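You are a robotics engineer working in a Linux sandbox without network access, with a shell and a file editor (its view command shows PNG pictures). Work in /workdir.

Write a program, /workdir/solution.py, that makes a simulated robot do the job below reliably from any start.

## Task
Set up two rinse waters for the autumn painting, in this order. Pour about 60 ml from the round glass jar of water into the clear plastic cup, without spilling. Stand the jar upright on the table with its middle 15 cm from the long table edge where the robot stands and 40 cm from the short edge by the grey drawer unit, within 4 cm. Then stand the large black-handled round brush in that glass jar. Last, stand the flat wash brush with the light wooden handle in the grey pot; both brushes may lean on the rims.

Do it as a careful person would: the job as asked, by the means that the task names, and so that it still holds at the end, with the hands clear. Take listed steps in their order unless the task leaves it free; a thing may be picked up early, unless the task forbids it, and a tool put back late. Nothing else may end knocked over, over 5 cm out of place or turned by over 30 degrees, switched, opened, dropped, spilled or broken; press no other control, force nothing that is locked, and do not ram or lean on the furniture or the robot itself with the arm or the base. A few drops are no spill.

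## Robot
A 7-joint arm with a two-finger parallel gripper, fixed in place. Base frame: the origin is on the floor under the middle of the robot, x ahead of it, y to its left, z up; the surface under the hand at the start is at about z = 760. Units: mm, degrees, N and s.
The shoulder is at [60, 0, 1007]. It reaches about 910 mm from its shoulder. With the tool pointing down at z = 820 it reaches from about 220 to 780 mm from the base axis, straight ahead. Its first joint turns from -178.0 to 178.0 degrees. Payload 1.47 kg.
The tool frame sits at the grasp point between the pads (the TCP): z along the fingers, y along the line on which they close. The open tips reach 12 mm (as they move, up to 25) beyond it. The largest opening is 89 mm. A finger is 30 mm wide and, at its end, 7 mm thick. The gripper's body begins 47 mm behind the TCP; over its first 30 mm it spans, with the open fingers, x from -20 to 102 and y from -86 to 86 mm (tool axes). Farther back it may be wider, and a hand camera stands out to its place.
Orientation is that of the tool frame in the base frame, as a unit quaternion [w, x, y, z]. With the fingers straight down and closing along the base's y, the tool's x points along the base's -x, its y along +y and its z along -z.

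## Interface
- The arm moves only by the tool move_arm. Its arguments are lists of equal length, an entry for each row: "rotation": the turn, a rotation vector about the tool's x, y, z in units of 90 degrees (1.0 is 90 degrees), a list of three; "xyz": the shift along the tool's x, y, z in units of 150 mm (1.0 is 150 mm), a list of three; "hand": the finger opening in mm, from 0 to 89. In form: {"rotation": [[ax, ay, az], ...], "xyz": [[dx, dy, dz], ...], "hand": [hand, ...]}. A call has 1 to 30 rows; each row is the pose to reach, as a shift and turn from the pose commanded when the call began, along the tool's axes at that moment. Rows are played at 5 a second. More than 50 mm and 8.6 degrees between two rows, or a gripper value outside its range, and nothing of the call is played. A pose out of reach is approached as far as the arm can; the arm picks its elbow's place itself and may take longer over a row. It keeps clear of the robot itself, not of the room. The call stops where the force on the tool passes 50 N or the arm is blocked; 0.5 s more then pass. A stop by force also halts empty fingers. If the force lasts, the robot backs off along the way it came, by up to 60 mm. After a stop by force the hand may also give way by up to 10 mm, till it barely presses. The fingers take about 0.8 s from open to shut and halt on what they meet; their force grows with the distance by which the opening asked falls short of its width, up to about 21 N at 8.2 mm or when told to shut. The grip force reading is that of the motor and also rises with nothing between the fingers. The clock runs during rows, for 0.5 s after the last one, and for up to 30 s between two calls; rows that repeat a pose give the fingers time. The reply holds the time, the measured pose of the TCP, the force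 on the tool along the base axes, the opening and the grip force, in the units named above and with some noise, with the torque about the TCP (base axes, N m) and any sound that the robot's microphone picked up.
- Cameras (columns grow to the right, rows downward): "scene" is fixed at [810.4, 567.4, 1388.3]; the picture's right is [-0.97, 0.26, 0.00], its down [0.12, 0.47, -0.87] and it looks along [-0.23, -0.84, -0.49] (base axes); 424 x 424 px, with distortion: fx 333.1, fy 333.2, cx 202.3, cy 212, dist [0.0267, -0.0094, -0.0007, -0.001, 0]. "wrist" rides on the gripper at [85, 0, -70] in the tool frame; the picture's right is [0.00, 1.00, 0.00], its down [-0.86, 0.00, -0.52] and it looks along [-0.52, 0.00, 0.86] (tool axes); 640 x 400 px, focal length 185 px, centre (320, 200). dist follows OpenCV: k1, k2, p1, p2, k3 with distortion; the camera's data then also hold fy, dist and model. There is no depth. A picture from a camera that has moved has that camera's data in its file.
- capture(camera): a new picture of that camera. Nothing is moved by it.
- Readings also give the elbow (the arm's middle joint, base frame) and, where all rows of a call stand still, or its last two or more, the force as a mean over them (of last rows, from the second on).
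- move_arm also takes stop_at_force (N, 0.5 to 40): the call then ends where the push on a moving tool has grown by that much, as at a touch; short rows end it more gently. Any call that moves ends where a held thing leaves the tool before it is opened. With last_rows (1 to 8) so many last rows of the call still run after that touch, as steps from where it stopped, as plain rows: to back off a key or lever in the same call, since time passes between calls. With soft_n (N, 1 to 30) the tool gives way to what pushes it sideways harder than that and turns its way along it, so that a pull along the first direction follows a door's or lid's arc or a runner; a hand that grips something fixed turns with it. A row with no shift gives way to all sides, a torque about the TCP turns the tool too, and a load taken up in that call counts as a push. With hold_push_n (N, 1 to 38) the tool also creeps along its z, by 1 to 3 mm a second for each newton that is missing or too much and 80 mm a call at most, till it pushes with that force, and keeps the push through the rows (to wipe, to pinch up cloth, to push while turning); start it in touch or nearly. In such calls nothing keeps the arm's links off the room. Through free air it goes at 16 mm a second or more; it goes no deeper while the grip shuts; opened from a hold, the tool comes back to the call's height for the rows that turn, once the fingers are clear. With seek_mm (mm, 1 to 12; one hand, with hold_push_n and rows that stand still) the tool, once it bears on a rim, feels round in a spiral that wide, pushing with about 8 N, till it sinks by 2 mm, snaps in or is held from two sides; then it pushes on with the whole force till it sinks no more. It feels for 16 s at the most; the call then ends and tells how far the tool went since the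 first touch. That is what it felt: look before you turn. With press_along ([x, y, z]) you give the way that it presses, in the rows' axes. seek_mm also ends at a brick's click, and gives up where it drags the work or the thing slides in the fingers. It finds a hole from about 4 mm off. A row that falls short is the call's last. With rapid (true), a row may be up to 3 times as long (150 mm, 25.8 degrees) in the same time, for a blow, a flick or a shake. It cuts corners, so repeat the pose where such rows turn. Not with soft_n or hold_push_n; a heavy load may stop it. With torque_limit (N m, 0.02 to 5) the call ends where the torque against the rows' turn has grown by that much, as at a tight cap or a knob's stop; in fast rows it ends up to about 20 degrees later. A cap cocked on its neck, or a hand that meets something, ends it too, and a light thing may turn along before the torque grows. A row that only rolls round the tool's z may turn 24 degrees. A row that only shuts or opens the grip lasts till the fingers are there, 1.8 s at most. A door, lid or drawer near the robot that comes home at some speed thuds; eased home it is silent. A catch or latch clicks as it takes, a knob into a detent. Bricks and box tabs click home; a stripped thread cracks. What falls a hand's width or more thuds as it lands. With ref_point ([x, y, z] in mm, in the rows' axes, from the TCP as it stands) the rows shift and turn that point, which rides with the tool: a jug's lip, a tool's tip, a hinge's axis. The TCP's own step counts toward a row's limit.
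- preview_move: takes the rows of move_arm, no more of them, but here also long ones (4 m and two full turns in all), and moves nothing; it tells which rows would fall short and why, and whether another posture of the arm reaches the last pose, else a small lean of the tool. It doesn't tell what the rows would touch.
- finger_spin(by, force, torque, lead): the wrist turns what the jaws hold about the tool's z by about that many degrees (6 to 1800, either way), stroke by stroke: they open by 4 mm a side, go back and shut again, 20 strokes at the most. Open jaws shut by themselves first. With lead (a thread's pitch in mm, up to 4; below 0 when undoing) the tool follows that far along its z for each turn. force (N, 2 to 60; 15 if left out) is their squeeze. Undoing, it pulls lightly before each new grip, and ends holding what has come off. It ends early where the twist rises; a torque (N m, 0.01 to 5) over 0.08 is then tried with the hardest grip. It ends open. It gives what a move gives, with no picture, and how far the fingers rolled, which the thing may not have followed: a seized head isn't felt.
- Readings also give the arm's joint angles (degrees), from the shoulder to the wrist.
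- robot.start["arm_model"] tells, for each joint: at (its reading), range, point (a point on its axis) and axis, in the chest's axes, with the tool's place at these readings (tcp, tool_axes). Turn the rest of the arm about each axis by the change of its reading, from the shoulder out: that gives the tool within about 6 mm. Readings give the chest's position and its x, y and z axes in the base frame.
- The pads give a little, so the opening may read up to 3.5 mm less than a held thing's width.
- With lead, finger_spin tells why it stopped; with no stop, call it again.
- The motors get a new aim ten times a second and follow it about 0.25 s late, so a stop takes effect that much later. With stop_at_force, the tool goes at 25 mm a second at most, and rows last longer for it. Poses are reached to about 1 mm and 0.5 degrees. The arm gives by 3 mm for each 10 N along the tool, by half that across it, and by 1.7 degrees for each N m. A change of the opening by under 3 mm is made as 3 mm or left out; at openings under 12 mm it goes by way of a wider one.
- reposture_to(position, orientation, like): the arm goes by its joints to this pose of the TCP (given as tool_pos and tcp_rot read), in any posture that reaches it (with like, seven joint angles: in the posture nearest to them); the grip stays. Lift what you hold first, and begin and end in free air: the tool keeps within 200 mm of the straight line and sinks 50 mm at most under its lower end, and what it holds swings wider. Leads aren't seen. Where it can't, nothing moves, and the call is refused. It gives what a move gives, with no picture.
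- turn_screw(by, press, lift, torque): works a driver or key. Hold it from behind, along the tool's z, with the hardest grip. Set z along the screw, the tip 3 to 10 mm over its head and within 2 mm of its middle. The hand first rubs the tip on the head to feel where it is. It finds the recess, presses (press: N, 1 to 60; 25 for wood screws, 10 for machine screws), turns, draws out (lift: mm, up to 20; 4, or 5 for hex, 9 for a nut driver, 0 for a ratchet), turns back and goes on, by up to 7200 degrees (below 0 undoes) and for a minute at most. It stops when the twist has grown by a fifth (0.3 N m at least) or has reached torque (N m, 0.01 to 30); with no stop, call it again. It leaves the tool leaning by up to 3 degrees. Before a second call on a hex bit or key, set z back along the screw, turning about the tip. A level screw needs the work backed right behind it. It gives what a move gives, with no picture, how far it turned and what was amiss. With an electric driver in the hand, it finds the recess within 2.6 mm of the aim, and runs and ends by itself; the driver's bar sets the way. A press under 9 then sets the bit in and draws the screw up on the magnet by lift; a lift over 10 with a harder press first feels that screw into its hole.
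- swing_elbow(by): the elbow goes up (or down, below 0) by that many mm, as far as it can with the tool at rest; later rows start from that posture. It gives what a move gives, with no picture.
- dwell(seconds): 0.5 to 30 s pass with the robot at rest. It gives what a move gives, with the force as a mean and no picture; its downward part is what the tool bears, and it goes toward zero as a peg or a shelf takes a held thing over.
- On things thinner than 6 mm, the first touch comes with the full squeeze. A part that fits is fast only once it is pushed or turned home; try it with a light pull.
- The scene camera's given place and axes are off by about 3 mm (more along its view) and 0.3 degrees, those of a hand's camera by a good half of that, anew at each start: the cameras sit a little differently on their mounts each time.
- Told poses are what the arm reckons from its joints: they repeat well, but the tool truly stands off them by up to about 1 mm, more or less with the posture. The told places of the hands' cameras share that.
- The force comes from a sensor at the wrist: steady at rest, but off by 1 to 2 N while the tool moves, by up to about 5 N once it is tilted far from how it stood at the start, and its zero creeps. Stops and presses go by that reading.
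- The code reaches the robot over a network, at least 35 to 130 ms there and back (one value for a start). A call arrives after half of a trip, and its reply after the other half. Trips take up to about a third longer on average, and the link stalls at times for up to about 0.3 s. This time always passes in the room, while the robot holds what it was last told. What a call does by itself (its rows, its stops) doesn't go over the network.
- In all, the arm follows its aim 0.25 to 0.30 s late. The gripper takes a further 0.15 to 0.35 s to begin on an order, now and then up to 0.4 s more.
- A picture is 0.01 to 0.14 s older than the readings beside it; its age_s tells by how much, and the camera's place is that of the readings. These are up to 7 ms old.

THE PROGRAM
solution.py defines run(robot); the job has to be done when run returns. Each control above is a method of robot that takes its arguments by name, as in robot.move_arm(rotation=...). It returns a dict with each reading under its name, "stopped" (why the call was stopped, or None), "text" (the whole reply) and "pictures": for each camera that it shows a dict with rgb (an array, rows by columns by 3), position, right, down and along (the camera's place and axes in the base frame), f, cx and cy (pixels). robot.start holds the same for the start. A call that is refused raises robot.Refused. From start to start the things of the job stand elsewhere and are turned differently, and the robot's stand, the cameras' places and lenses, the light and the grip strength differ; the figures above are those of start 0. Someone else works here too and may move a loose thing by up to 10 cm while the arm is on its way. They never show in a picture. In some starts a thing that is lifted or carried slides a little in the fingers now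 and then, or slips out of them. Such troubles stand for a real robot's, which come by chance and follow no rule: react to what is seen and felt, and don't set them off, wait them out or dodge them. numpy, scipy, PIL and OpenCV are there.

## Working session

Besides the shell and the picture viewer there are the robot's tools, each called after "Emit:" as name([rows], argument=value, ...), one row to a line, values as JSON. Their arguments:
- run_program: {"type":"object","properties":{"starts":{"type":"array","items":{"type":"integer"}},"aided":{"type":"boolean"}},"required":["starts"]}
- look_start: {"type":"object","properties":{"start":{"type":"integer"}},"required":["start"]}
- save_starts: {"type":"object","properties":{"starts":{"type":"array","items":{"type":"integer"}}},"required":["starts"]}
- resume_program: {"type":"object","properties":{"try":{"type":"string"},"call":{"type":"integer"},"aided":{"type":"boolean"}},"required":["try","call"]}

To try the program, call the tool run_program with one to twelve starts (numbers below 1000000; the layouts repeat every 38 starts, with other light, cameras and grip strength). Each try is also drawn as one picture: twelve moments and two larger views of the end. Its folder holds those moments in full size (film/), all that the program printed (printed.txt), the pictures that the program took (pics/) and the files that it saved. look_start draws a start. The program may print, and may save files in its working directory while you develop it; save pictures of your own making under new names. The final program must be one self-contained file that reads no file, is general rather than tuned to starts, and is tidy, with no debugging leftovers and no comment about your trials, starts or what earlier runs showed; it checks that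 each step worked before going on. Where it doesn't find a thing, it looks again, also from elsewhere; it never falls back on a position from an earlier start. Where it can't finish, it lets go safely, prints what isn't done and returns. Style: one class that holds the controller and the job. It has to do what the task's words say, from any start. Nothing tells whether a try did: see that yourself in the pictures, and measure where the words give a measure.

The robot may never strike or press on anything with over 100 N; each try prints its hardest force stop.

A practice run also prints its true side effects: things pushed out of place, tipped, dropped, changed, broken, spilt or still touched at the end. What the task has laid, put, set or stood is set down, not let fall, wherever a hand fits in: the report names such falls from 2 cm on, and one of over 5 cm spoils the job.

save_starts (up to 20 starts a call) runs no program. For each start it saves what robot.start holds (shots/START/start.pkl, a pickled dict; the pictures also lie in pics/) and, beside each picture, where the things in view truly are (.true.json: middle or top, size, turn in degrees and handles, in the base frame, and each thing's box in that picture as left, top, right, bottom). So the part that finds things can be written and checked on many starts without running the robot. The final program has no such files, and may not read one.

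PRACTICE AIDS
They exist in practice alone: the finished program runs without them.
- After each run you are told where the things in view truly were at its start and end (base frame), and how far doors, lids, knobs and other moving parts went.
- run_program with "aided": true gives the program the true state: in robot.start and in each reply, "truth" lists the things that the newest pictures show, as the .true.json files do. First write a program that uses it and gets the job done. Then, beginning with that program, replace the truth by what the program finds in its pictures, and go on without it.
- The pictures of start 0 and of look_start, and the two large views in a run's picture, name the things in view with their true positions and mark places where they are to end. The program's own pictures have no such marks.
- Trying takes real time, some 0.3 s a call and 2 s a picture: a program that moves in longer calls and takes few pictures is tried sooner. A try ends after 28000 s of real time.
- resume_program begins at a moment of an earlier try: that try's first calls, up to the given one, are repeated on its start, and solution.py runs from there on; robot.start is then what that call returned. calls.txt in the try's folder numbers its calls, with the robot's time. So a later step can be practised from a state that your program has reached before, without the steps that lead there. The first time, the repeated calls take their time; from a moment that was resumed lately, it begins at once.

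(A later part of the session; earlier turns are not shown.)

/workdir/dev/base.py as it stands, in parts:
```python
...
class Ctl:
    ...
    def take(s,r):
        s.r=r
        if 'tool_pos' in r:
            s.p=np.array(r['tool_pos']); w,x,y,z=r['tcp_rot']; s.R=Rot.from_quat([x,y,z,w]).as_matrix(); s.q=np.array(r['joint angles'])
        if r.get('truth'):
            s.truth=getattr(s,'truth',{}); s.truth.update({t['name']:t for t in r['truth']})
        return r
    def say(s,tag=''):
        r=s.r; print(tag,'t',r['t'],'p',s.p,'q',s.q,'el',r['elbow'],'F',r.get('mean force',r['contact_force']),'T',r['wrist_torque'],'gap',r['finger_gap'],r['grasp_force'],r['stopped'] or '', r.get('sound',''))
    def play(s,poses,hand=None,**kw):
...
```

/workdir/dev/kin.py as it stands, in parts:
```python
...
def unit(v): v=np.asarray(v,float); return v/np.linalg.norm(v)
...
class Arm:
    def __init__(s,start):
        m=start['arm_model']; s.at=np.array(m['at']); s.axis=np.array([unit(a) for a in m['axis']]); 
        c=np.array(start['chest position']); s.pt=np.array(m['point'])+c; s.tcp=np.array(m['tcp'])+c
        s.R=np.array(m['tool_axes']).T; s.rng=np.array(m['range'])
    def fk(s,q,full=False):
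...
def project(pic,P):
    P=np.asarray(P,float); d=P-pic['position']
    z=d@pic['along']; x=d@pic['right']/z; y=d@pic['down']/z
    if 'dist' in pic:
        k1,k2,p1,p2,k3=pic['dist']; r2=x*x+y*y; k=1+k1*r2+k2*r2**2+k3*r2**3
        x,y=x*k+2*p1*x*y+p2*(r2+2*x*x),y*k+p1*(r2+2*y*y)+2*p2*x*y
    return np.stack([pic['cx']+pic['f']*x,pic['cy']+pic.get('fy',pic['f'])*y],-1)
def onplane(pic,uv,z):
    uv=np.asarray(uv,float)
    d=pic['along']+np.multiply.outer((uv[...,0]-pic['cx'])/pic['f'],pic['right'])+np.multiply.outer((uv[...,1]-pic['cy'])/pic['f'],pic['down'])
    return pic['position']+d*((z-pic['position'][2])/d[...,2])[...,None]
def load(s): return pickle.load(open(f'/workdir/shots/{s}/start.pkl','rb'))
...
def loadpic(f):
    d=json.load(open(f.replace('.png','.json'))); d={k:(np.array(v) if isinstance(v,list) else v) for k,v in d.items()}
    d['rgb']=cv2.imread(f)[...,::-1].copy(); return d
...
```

View /workdir/m.png

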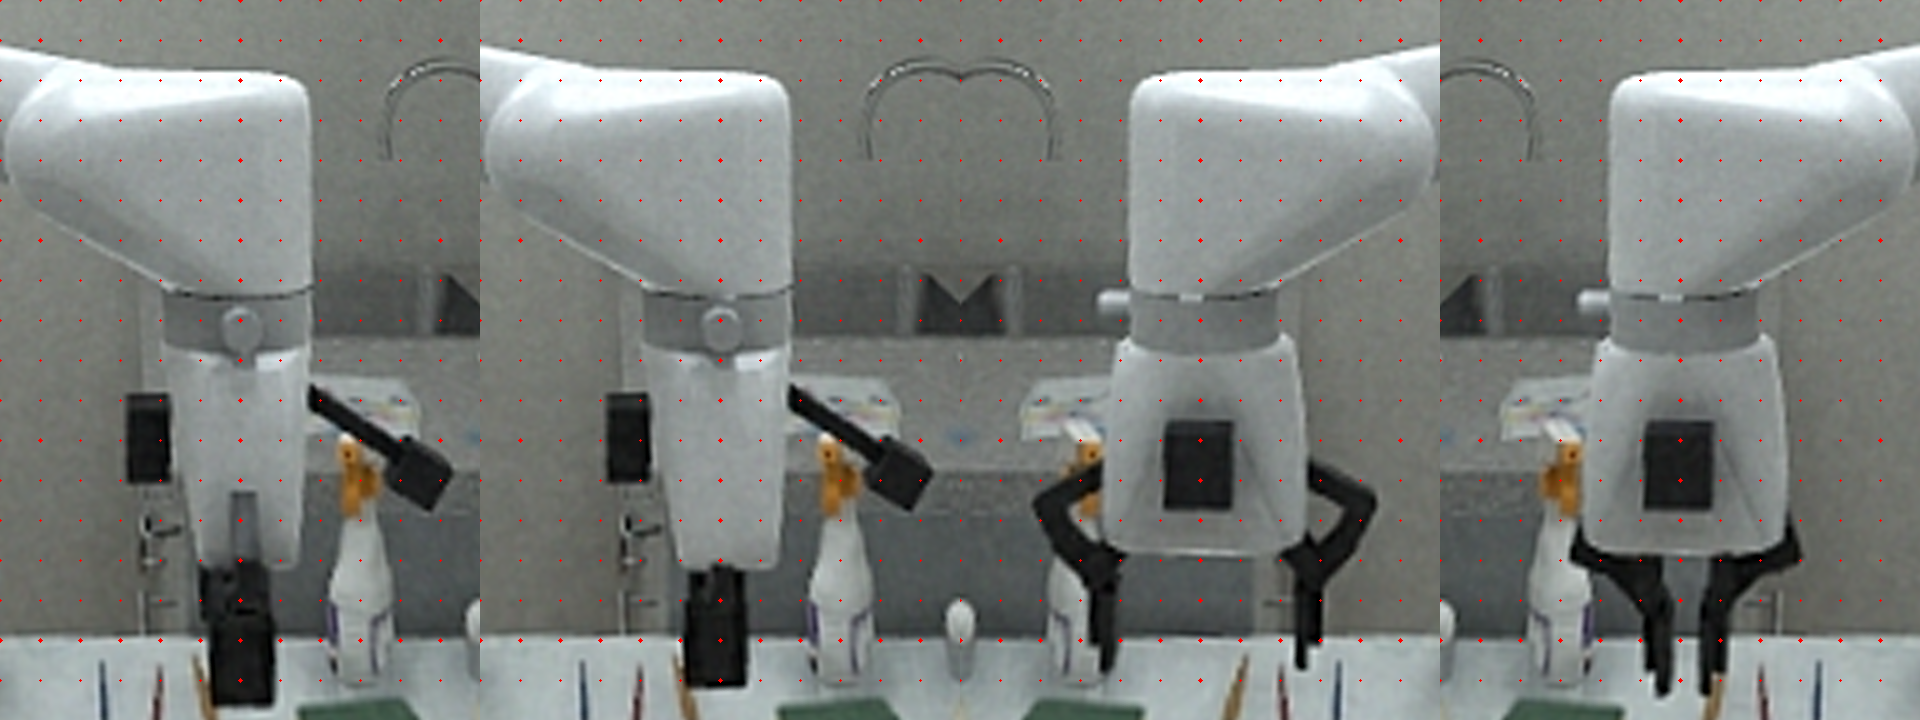

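View /workdir/m2.png

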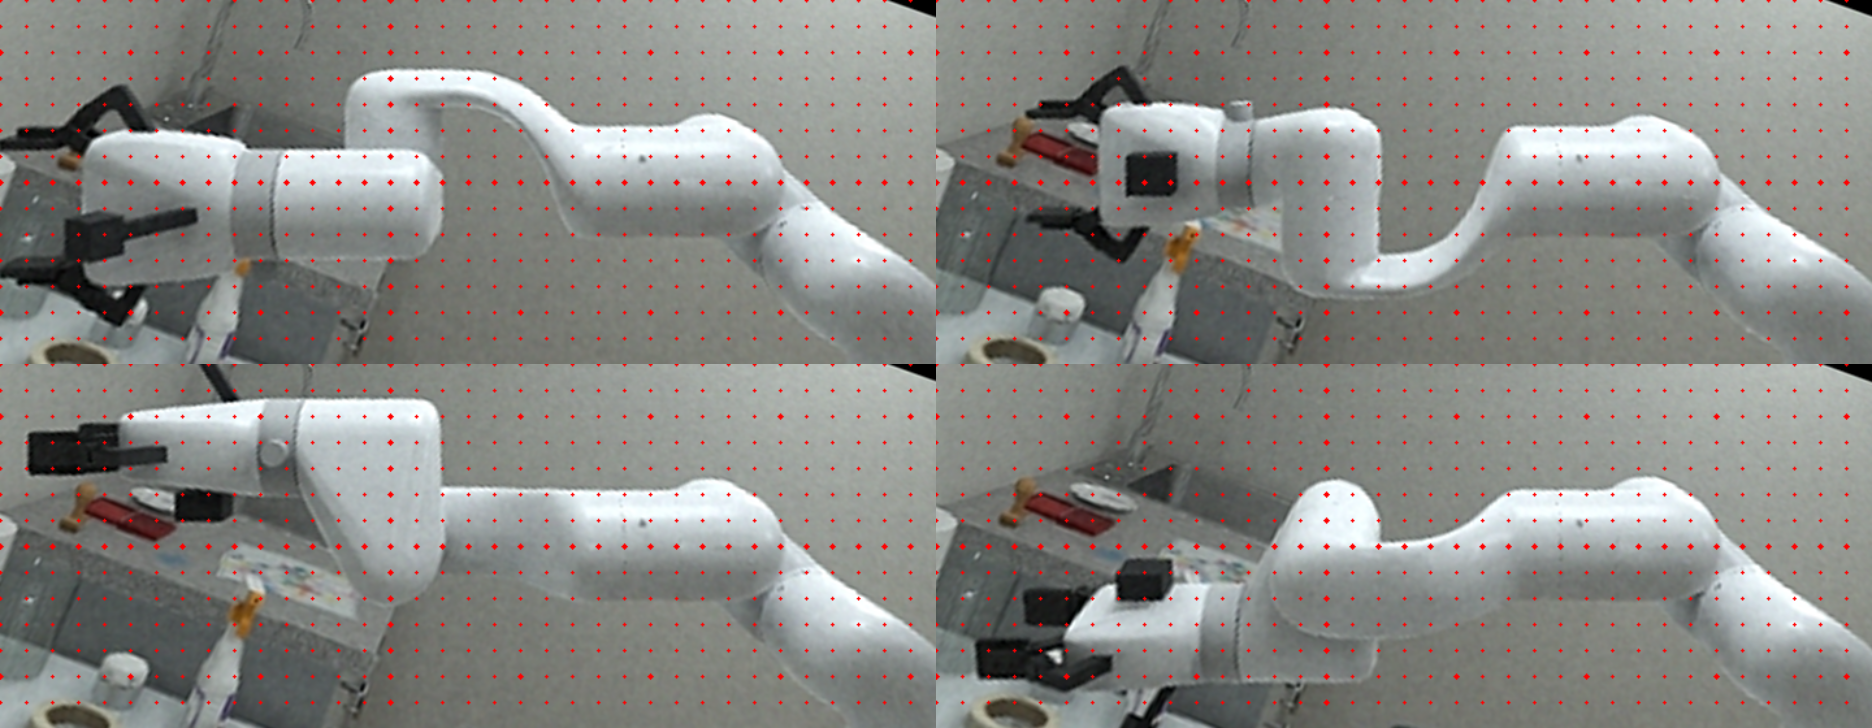

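```bash
cd /workdir/dev && cat > ortho.py <<'EOF'
from base import *
import sys
def ortho(pic,z,x0,x1,y0,y1,mm=1):
    xs=np.arange(x1,x0,-mm); ys=np.arange(y1,y0,-mm)
    P=np.stack(np.broadcast_arrays(xs[:,None],ys[None,:],z),-1).astype(float)
    uv=project(pic,P).astype(np.float32)-.5
    uv[(P-pic['position'])@pic['along']<=1]=-10
    return cv2.remap(pic['rgb'],uv[...,0],uv[...,1],cv2.INTER_CUBIC)
def tri(obs):
    A=np.zeros((3,3));b=np.zeros(3)
    for pic,uv in obs:
        d=unit(onplane(pic,uv,0)-pic['position']); M=np.eye(3)-np.outer(d,d); A+=M; b+=M@pic['position']
    return np.linalg.solve(A,b)
if __name__=='__main__':
    L=lambda n: loadpic(f'../runs/004_start0/pics/{n}_wrist.png'); o=np.array([190,-810,0])
    print('counter corner',tri([(L('005'),(482,147)),(L('007'),(345,125)),(L('010'),(555,285))])-o)
    print('roll top',tri([(L('012'),(541,74)),(L('029'),(638,68))])-o, 'roll foot',onplane(L('010'),(385,75),760)-o)
    print('glass foot',onplane(L('010'),(435,85),760)-o)
    print('mast top',tri([(L('012'),(27,38)),(L('027'),(234,26)),(L('029'),(170,118))])-o)
    print('board corner',tri([(L('012'),(125,146)),(L('014'),(131,138)),(L('017'),(136,124)),(L('029'),(288,211))])-o)
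    print('small jar',tri([(L('005'),(389,17)),(L('010'),(455,134)),(L('012'),(552,231))])-o)
    print('wall',onplane(L('010'),(200,54),760)-o)
    ims=[ortho(L('032'),760,190,900,-860,200,1),ortho(L('005'),760,190,900,-860,200,1)]
    for im in ims:
        for u in range(0,711,100):
            for v in range(0,1001,100): cv2.circle(im,(1010-v,710-u),2,(255,0,0),-1)
    cv2.imwrite('../m.png',np.vstack(ims)[...,::-1])
EOF
python3 ortho.py
```

```text
counter corner [331.  -59.  841.5]
roll top [877.4 240.  975.7] roll foot [868.8 222.8 760. ]
glass foot [837.   81.9 760. ]
mast top [ 719.2  990.9 1046.6]
board corner [613.9 852.4 991.8]
small jar [658.1  85.6 814.7]
wall [936.4 760.6 760. ]
```

View /workdir/m.png

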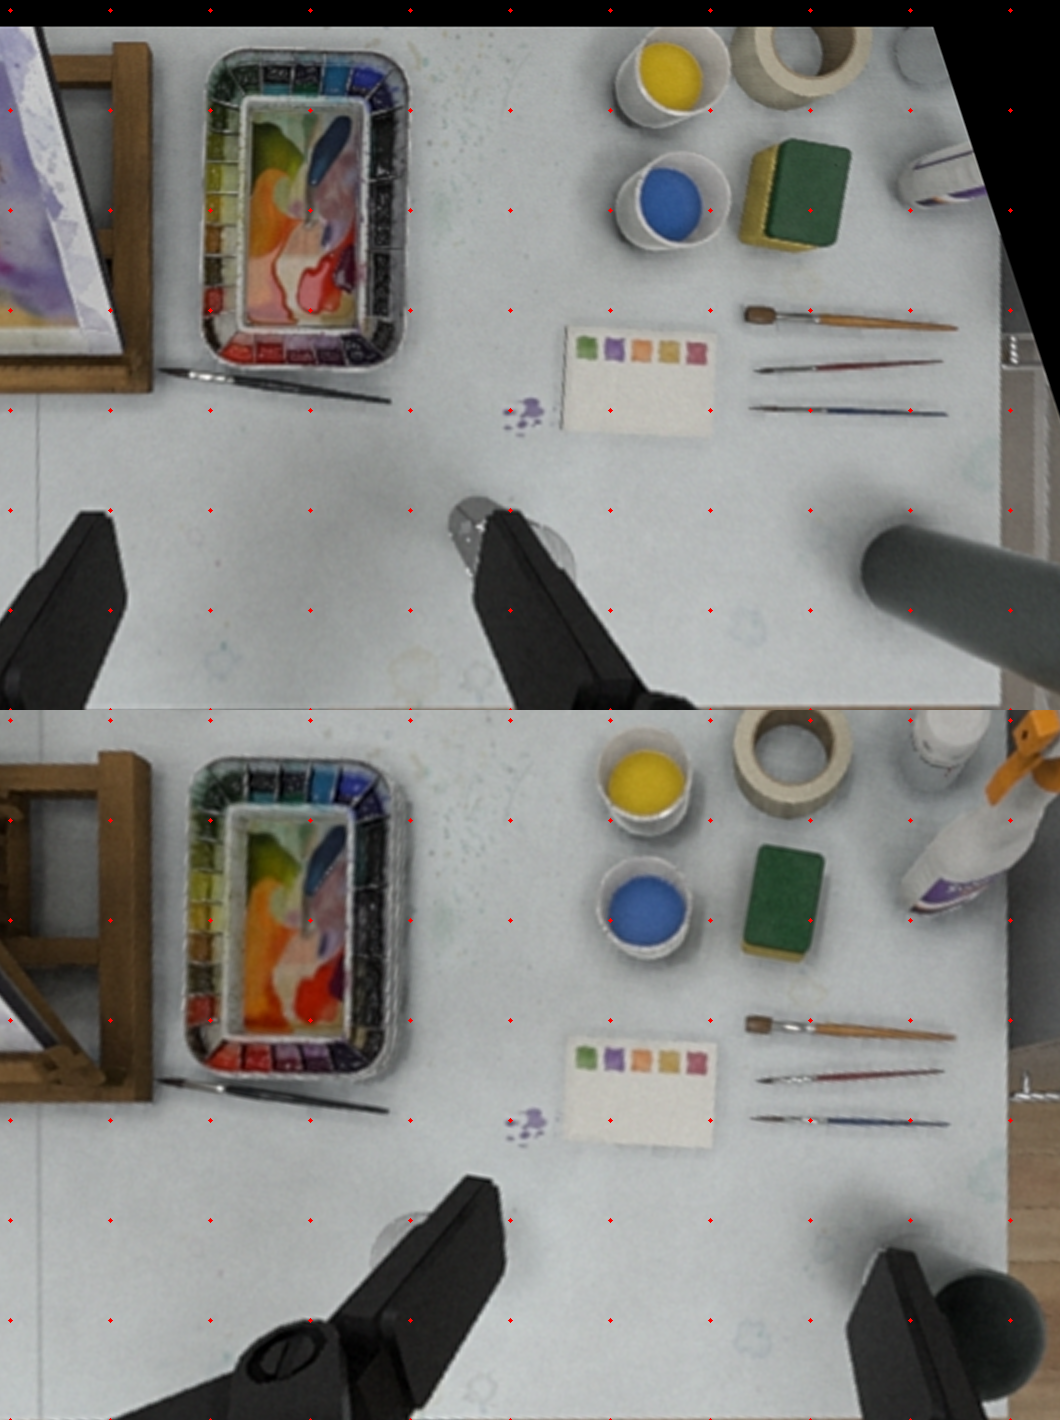

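```bash
cd /workdir/dev && cat > t.py <<'EOF'
from ortho import *
L=lambda n: loadpic(f'../runs/004_start0/pics/{n}_wrist.png')
ims=[]
for pic,(x,y) in [(L('005'),(400,60)),(L('007'),(270,50)),(L('010'),(460,170)),(load(6)['pictures']['wrist'],(120,110))]:
    im=cv2.resize(pic['rgb'][y:y+160,x:x+160],None,fx=3,fy=3,interpolation=cv2.INTER_CUBIC)
    im=np.clip(im*1.4,0,255).astype(np.uint8)
    for k in range(0,160,20):
        cv2.putText(im,str(x+k),(k*3,10),0,.35,(255,0,0)); cv2.putText(im,str(y+k),(0,k*3),0,.35,(255,0,0))
        for j in range(0,160,20): cv2.circle(im,(k*3,j*3),1,(255,0,0),-1)
    ims.append(im)
cv2.imwrite('../m.png',np.hstack(ims)[...,::-1])
EOF
python3 t.py
```

```text
(no output)
```

View /workdir/m.png

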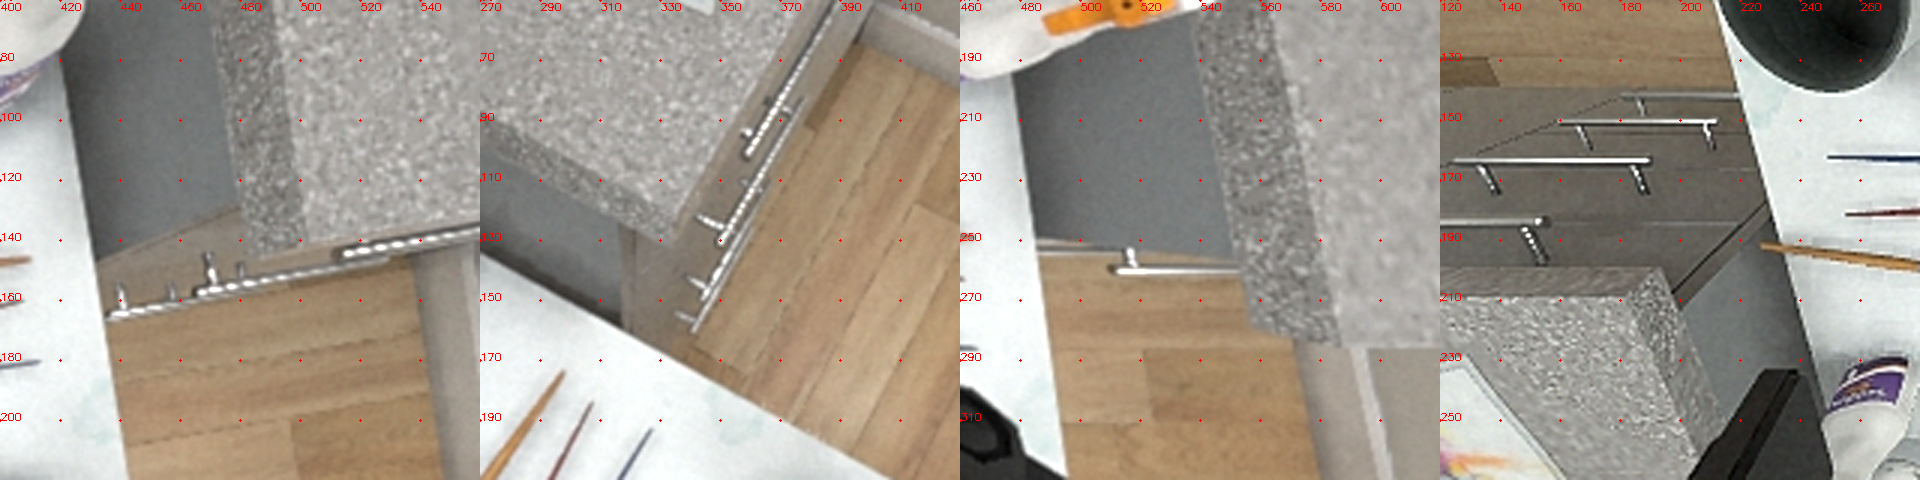

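```bash
cd /workdir/dev && cat > t.py <<'EOF'
from ortho import *
L=lambda n: loadpic(f'../runs/004_start0/pics/{n}_wrist.png'); o=np.array([190,-805,0])
w=dict(load(6)['pictures']['wrist']); w['position']=w['position']-[0,400,0]
print(tri([(L('005'),(502,142)),(L('007'),(335,120)),(L('010'),(585,286)),(w,(182,209))])-o)
print(tri([(L('005'),(482,145)),(L('007'),(334,129)),(L('010'),(555,280)),(w,(193,199))])-o)
EOF
python3 t.py
```

```text
[338.3 -35.7 905.5]
[340.5 -39.3 864.1]
```

```bash
cd /workdir/dev && cat > t.py <<'EOF'
from ortho import *
import json
# camera pole behind the robot, from scene pictures
from PIL import Image
ims=[]
for s in (3,8,11,25,27,6):
    im=load(s)['pictures']['scene']['rgb'].copy(); pic=load(s)['pictures']['scene']
    for P in [(-200,0,z) for z in range(750,1700,50)]:
        u,v=project(pic,P); cv2.circle(im,(int(u),int(v)),1,(255,0,0),-1)
    for P in [(60,0,z) for z in range(750,1050,50)]:
        u,v=project(pic,P); cv2.circle(im,(int(u),int(v)),1,(0,0,255),-1)
    ims.append(im)
cv2.imwrite('../m.png',np.vstack([np.hstack(ims[:3]),np.hstack(ims[3:])])[...,::-1])
EOF
python3 t.py
```

```text
(no output)
```

View /workdir/m.png

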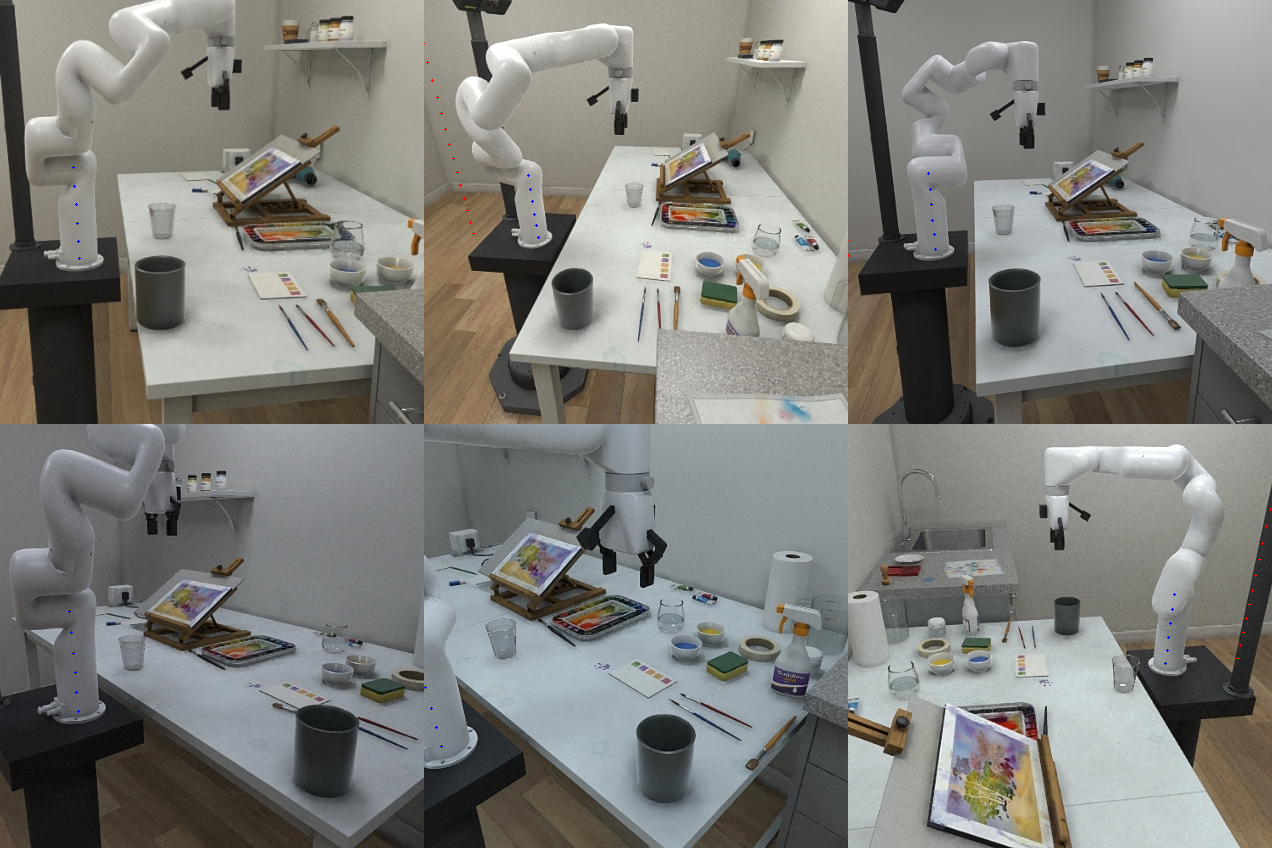

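```bash
cd /workdir/dev && python3 -c "
from ortho import *
S=lambda s: load(s)['pictures']['scene']
print(tri([(S(3),(24,245)),(S(6),(390,268)),(S(11),(45,238)),(S(8),(77,214))]))
"
cat > main.py <<'EOF'
"""Sets up two rinse waters: pours from the jar into the cup, parks the jar, stands two brushes."""
import cv2
import numpy as np
from scipy import ndimage, optimize
from scipy.spatial.transform import Rotation

TABLE = 760.0                 # height of the table top
PARK = (150.0, 400.0)         # the jar's place, from the long and the short table edge
DOSE = 60.0                   # ml to pour
OPEN, SHUT = 89.0, 0.0
UP = np.array([0.0, 0.0, 1.0])

# Vessels: height and outer radius at the rim.
JAR_H, JAR_R = 96.0, 35.0
CUP_H, CUP_R = 96.0, 40.0
POT_H, POT_R = 120.0, 50.0
JAR_WALL = ([0, 4, 10, 20, 33, 55, 70, 83, 96], [29, 34, 38.5, 42, 43.5, 42.2, 40.3, 38, 35])

# Keep-out boxes of the room: (from, to) across the table, (from, to) along it, and the top,
# measured from the table corner by the drawer unit.
ROOM = np.array([
    (0, 950, 0, 1900, 760), (335, 660, 595, 805, 783),           # table, palette
    (450, 720, 165, 405, 803), (620, 700, 40, 125, 825),         # dishes, sponge, tape, tub
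    (485, 575, 15, 135, 985), (780, 950, 20, 300, 1045),         # spray bottle, paper roll
    (335, 950, -900, -33, 906), (935, 1100, -900, 1900, 2500),   # drawer unit, wall
    (315, 665, 850, 1110, 808), (690, 950, 1100, 1900, 900),     # easel foot, things behind it
    (325, 390, 846, 1265, 850), (390, 450, 846, 1265, 892),      # sloping drawing board
    (450, 510, 846, 1265, 931), (510, 570, 846, 1265, 968),
    (570, 622, 846, 1265, 996), (590, 740, 925, 1050, 1060)], float)
COLUMNS = ((60, 0, 68, 1070), (-125, 125, 35, 2000))             # the robot's foot and its pole

# Balls that cover the hand, in the tool frame: x, y, z, radius.
HAND = np.array([
    (0, 0, -250, 46), (0, 0, -205, 42), (0, 0, -165, 42), (0, -42, -168, 14),
    (0, 20, -125, 38), (0, -20, -125, 38), (0, 24, -92, 33), (0, -24, -92, 33),
    (0, 30, -62, 25), (0, -30, -62, 25), (-42, 0, -110, 22), (-42, 0, -90, 22),
    (90, 0, -80, 20), (58, 0, -105, 10)], float)


class Setback(Exception):
    """A step did not work out."""


# ---------------------------------------------------------------- poses

def pose(place=(0, 0, 0), yaw=0.0, tilt=0.0, roll=0.0):
    """A 4 x 4 pose whose z axis is tilted from the vertical toward the heading yaw."""
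    out = np.eye(4)
    out[:3, :3] = Rotation.from_euler("ZYZ", [yaw, tilt, roll], degrees=True).as_matrix()
    out[:3, 3] = place
    return out


def pointing(place, yaw, pitch):
    """The tool pointing pitch degrees below the heading yaw, with its camera on top."""
    return pose(place, yaw, 90 + pitch, 180)


def shifted(start, by):
    out = np.array(start)
    out[..., :3, 3] += by
    return out


def backed(tool, by):
    return shifted(tool, -by * tool[:3, 2])


def between(a, b, parts):
    """Poses on the straight way from a to b (single or stacked), at the given fractions."""
    parts = np.asarray(parts, float)
    turn = Rotation.from_matrix((np.swapaxes(a[..., :3, :3], -1, -2) @ b[..., :3, :3]).reshape(-1, 3, 3))
    steps = turn.as_rotvec().reshape(a.shape[:-2] + (1, 3)) * parts[:, None]
    out = np.repeat(a[..., None, :, :], len(parts), -3)
    out[..., :3, :3] = out[..., :3, :3] @ Rotation.from_rotvec(steps.reshape(-1, 3)).as_matrix().reshape(
        steps.shape + (3,))
    out[..., :3, 3] += (b - a)[..., None, :3, 3] * parts[:, None]
    return out


def apart(a, b):
    """Distance (mm) and angle (degrees) between two poses."""
    angle = Rotation.from_matrix(a[:3, :3].T @ b[:3, :3]).magnitude()
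    return np.linalg.norm(a[:3, 3] - b[:3, 3]), np.degrees(angle)


def heading(vector):
    return np.degrees(np.arctan2(vector[1], vector[0]))


def level(yaw):
    return np.array([np.cos(np.radians(yaw)), np.sin(np.radians(yaw)), 0.0])


def at(xy, z):
    return np.array([xy[0], xy[1], z], float)


def wrapped(angle):
    return (angle + 180.0) % 360.0 - 180.0


def lip_height(tilt, ahead, clear=8.0):
    """How far over the cup's rim the jar's lip must be for the jar's wall to clear that rim."""
    h = np.linspace(0, JAR_H, 49)
    out, down = np.interp(h, *JAR_WALL) - JAR_R, JAR_H - h
    sin, cos = np.sin(np.radians(tilt)), np.cos(np.radians(tilt))
    inside = out * cos - down * sin + ahead + CUP_R + 2
    room = np.sqrt(np.maximum(clear ** 2 - np.minimum(inside, 0) ** 2, 0))
    return np.max((out * sin + down * cos + room)[inside > -clear])


class RinseWaters:
    """The arm's controller and the job."""

    def __init__(self, robot):
        self.robot = robot
        self.hand = OPEN
        self.note(robot.start)
        model = robot.start["arm_model"]
        chest = np.array(robot.start["chest position"])
        self.joint_zero = np.array(model["at"])
        self.joint_axis = np.array(model["axis"]) / np.linalg.norm(model["axis"], axis=1)[:, None]
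        self.joint_point = np.array(model["point"]) + chest
        self.joint_range = np.array(model["range"])
        self.joint_range[3, 1], self.joint_range[5] = 160, (-92, 140)    # short of folding onto itself
        self.tool_zero = pose(np.array(model["tcp"]) + chest)
        self.tool_zero[:3, :3] = Rotation.from_matrix(np.transpose(model["tool_axes"])).as_matrix()
        self.corner = None            # pose of the table corner: x across the table, y along it
        self.place = {}               # where the jar, the cup and the pot stand
        self.tall = {"jar": JAR_H, "cup": CUP_H, "pot": POT_H}

    # ------------------------------------------------------------ motion

    def note(self, reply):
        w, x, y, z = reply["tcp_rot"]
        self.tool = pose(reply["tool_pos"])
        self.tool[:3, :3] = Rotation.from_quat([x, y, z, w]).as_matrix()
        self.joints = np.array(reply["joint angles"])
        self.gap = reply["finger_gap"]
        self.reply = reply

    def play(self, rows, hand=None, **options):
        """Plays tool poses as rows; returns why the arm stopped, or None."""
        self.hand = self.hand if hand is None else hand
        for first in range(0, len(rows), 30):
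            local = np.linalg.inv(self.tool) @ np.array(rows[first:first + 30])
            self.note(self.robot.move_arm(
                rotation=(Rotation.from_matrix(local[:, :3, :3]).as_rotvec() / (np.pi / 2)).tolist(),
                xyz=(local[:, :3, 3] / 150).tolist(), hand=[float(self.hand)] * len(local), **options))
            if self.reply["stopped"]:
                return self.reply["stopped"]
        return None

    def move(self, *stations, step=42.0, turn=7.5, smooth=False, hand=None):
        """Goes through the stations in straight lines; smooth legs start and end gently."""
        rows, last = [], self.tool
        for station in stations:
            length, angle = apart(last, station)
            count = int(np.ceil(max(length / step, angle / turn, 0.5) * (1.6 if smooth else 1)))
            parts = np.arange(1, count + 1) / count
            rows += list(between(last, station, (1 - np.cos(np.pi * parts)) / 2 if smooth else parts))
            last = station
            if smooth or station is stations[-1]:
                stopped, rows = self.play(rows, hand), []
                if stopped:
                    raise Setback(f"the arm stopped: {stopped}")
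        length, angle = apart(self.tool, last)
        if length > 12 or angle > 4:
            raise Setback("the arm fell short of its aim")

    def feel(self, target, force):
        """Creeps toward the target; tells whether something was touched on the way."""
        count = int(apart(self.tool, target)[0] / 3) + 1
        return bool(self.play(between(self.tool, target, np.arange(1, count + 1) / count), stop_at_force=force))

    def grip(self, opening):
        self.play([self.tool], opening)

    def take_posture(self, target, joints):
        x, y, z, w = Rotation.from_matrix(target[:3, :3]).as_quat()
        self.note(self.robot.reposture_to(position=target[:3, 3].tolist(), orientation=[w, x, y, z],
                                          like=joints.tolist()))

    # ------------------------------------------------------------ planning

    def links(self, joints):
        """Tool poses, joint axes and joint points for a stack of joint angles."""
        angle = np.radians(joints - self.joint_zero)
        turn, shift = np.tile(np.eye(3), (len(joints), 1, 1)), np.zeros((len(joints), 3))
        axes, points = [], []
        for i, (axis, point) in enumerate(zip(self.joint_axis, self.joint_point)):
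            axes.append(turn @ axis)
            points.append(turn @ point + shift)
            cross = np.cross(np.eye(3), axis)
            turn = turn @ (np.eye(3) + np.sin(angle[:, i, None, None]) * cross
                           + (1 - np.cos(angle[:, i, None, None])) * (cross @ cross))
            shift = points[-1] - turn @ point
        tool = np.tile(np.eye(4), (len(joints), 1, 1))
        tool[:, :3, :3], tool[:, :3, 3] = turn, shift
        return tool @ self.tool_zero, np.stack(axes, 1), np.stack(points, 1)

    def solve(self, joints, targets, rounds, damping=4.0):
        """Least joint motion toward the targets, as the arm does it; also gives what is missing."""
        for left in range(rounds, -1, -1):
            tool, axes, points = self.links(joints)
            twist = Rotation.from_matrix(targets[:, :3, :3] @ tool[:, :3, :3].transpose(0, 2, 1)).as_rotvec()
            error = np.hstack([(targets - tool)[:, :3, 3], 200 * twist])
            if not left:
                return joints, np.linalg.norm(error, axis=1)
            effect = np.concatenate([np.cross(axes, tool[:, None, :3, 3] - points), 200 * axes], 2)
            normal = effect.transpose(0, 2, 1) @ effect + damping ** 2 * np.eye(6)
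            step = np.degrees(effect @ np.linalg.solve(normal, error[..., None]))[..., 0]
            joints = joints + step * (25 / np.maximum(np.abs(step).max(1, keepdims=True), 25))

    def clearance(self, joints, opening, load=None, skip=()):
        """Least distance of the arm, the hand and its load from the room and the robot's foot."""
        tool, axes, points = self.links(joints)
        shoulder, elbow, wrist = points[:, 1], points[:, 3], points[:, 4]
        knuckle = (0.34 * opening + 42, -38 - 0.33 * opening)
        balls = [HAND] + [[(0, side * knuckle[0], knuckle[1], 15), (0, side * (opening / 2 + 4), -24, 16)]
                          for side in (-1, 1)] + ([] if load is None else [load])
        balls = np.vstack(balls)
        arm = [(0.35 * shoulder + 0.65 * elbow, 72), (elbow + 35 * axes[:, 3], 60), (elbow - 25 * axes[:, 3], 60),
               (wrist - 290 * axes[:, 4] + 15 * axes[:, 3], 58), (wrist - 235 * axes[:, 4], 48),
               (wrist - 190 * axes[:, 4], 46), (wrist - 150 * axes[:, 4], 44),
               (wrist - 100 * axes[:, 4] - 40 * axes[:, 5], 38), (wrist - 50 * axes[:, 4] - 58 * axes[:, 5], 36),
               (wrist - 52 * axes[:, 5], 42), (wrist + 5 * axes[:, 5], 44),
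               ((wrist + tool[:, :3, 3] - 205 * tool[:, :3, 2]) / 2, 42)]
        centres = np.concatenate([np.stack([centre for centre, _ in arm], 1),
                                  balls[:, :3] @ tool[:, :3, :3].transpose(0, 2, 1) + tool[:, None, :3, 3]], 1)
        radii = np.r_[[radius for _, radius in arm], balls[:, 3]].astype(np.float32)
        x, y, z = np.moveaxis(centres, -1, 0).astype(np.float32)
        free = np.full(x.shape, 1e3, np.float32)
        if self.corner is not None:
            u, v, _ = np.moveaxis((centres - self.corner[:3, 3]) @ self.corner[:3, :3], -1, 0).astype(np.float32)
            for u0, u1, v0, v1, top in ROOM.tolist():
                free = np.minimum(free, np.sqrt((u - np.clip(u, u0, u1)) ** 2 + (v - np.clip(v, v0, v1)) ** 2
                                                + np.maximum(z - top, 0) ** 2))
        posts = [(*xy.tolist(), 51 if name == "pot" else 44, TABLE + self.tall[name])
                 for name, xy in self.place.items() if name not in skip]
        for i, (px, py, radius, top) in enumerate(list(COLUMNS) + posts):
            away = np.hypot(np.maximum(np.hypot(x - px, y - py) - radius, 0), np.maximum(z - top, 0))
            away[:, :3 if i == 0 else 0] = 1e3
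            free = np.minimum(free, away)
        outer = centres[:, 9:]
        for part in (0.0, 0.35):
            upper = shoulder + part * (elbow - shoulder)
            free[:, 9:] = np.minimum(free[:, 9:], np.linalg.norm(outer - upper[:, None], axis=2) - 95)
        return (free - radii).min(1)

    def judge(self, routes, joints, opening, load=None, skip=(), parts=6):
        """Follows each route from its joint angles; gives the costs and the final joint angles."""
        room, slack, fault = np.full((3, len(routes)), [[1e3], [1e3], [0.0]])
        travel = np.zeros(len(routes))
        for leg in range(routes.shape[1] - 1):
            way = between(routes[:, leg], routes[:, leg + 1], np.arange(1, parts + 1) / parts)
            for targets in np.moveaxis(way, 1, 0):
                before = joints
                joints, missing = self.solve(joints, targets, 4)
                jump = np.abs(joints - before).max(1)
                travel += jump
                fault = np.maximum(fault, np.maximum(missing - 1.5, (jump - 45) / 5))
                slack = np.minimum(slack, np.minimum(joints - self.joint_range[:, 0],
                                                     self.joint_range[:, 1] - joints)[:, [0, 1, 2, 4, 5, 6]].min(1))
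                slack = np.minimum(slack, self.joint_range[3, 1] - joints[:, 3])
                room = np.minimum(room, self.clearance(joints, opening, load, skip))
        cost = (30 * np.exp(-np.maximum(room, 0) / 14) + 20 * np.exp(-np.maximum(slack, 0) / 10) + travel / 60
                + 100 * (np.minimum(fault, 1) + (room < 0) + (slack < 3)) + fault - np.minimum(room, 0))
        self.report = room, slack, fault, travel
        return cost, joints

    def choose(self, routes, opening, load=None, skip=(), extra=0.0):
        """The index of the best route to be driven from the present posture."""
        routes = np.array([[self.tool, *route] for route in routes])
        cost, _ = self.judge(routes, np.tile(self.joints, (len(routes), 1)), opening, load, skip)
        best = int(np.argmin(cost + extra))
        self.planned(best, cost, None)
        if cost[best] > 100:
            raise Setback("no clear way was found")
        return best

    def postures(self, targets, count=10):
        """Various postures that reach the targets: the targets' indices and the joint angles."""
        random = np.random.default_rng(0)
        index = np.repeat(np.arange(len(targets)), count)
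        wrist = targets[index, :3, 3] - 250 * targets[index, :3, 2] - self.joint_point[1]
        joints = random.uniform([-45, -10, -60, 60, -160, -50, -150], [45, 50, 60, 120, 160, 100, 150],
                                (len(index), 7))
        joints[:, 0] += heading(wrist.T)
        joints, _ = self.solve(joints, targets[index], 25, 40.0)
        joints, missing = self.solve(joints, targets[index], 10)
        joints = wrapped(joints)
        good = (missing < 1) & np.all((joints > self.joint_range[:, 0] + 2) & (joints < self.joint_range[:, 1]), 1)
        return index[good], joints[good]

    def planned(self, best, cost, joints):
        pass
EOF
```

```text
[-121.   158.7  744.5]
```

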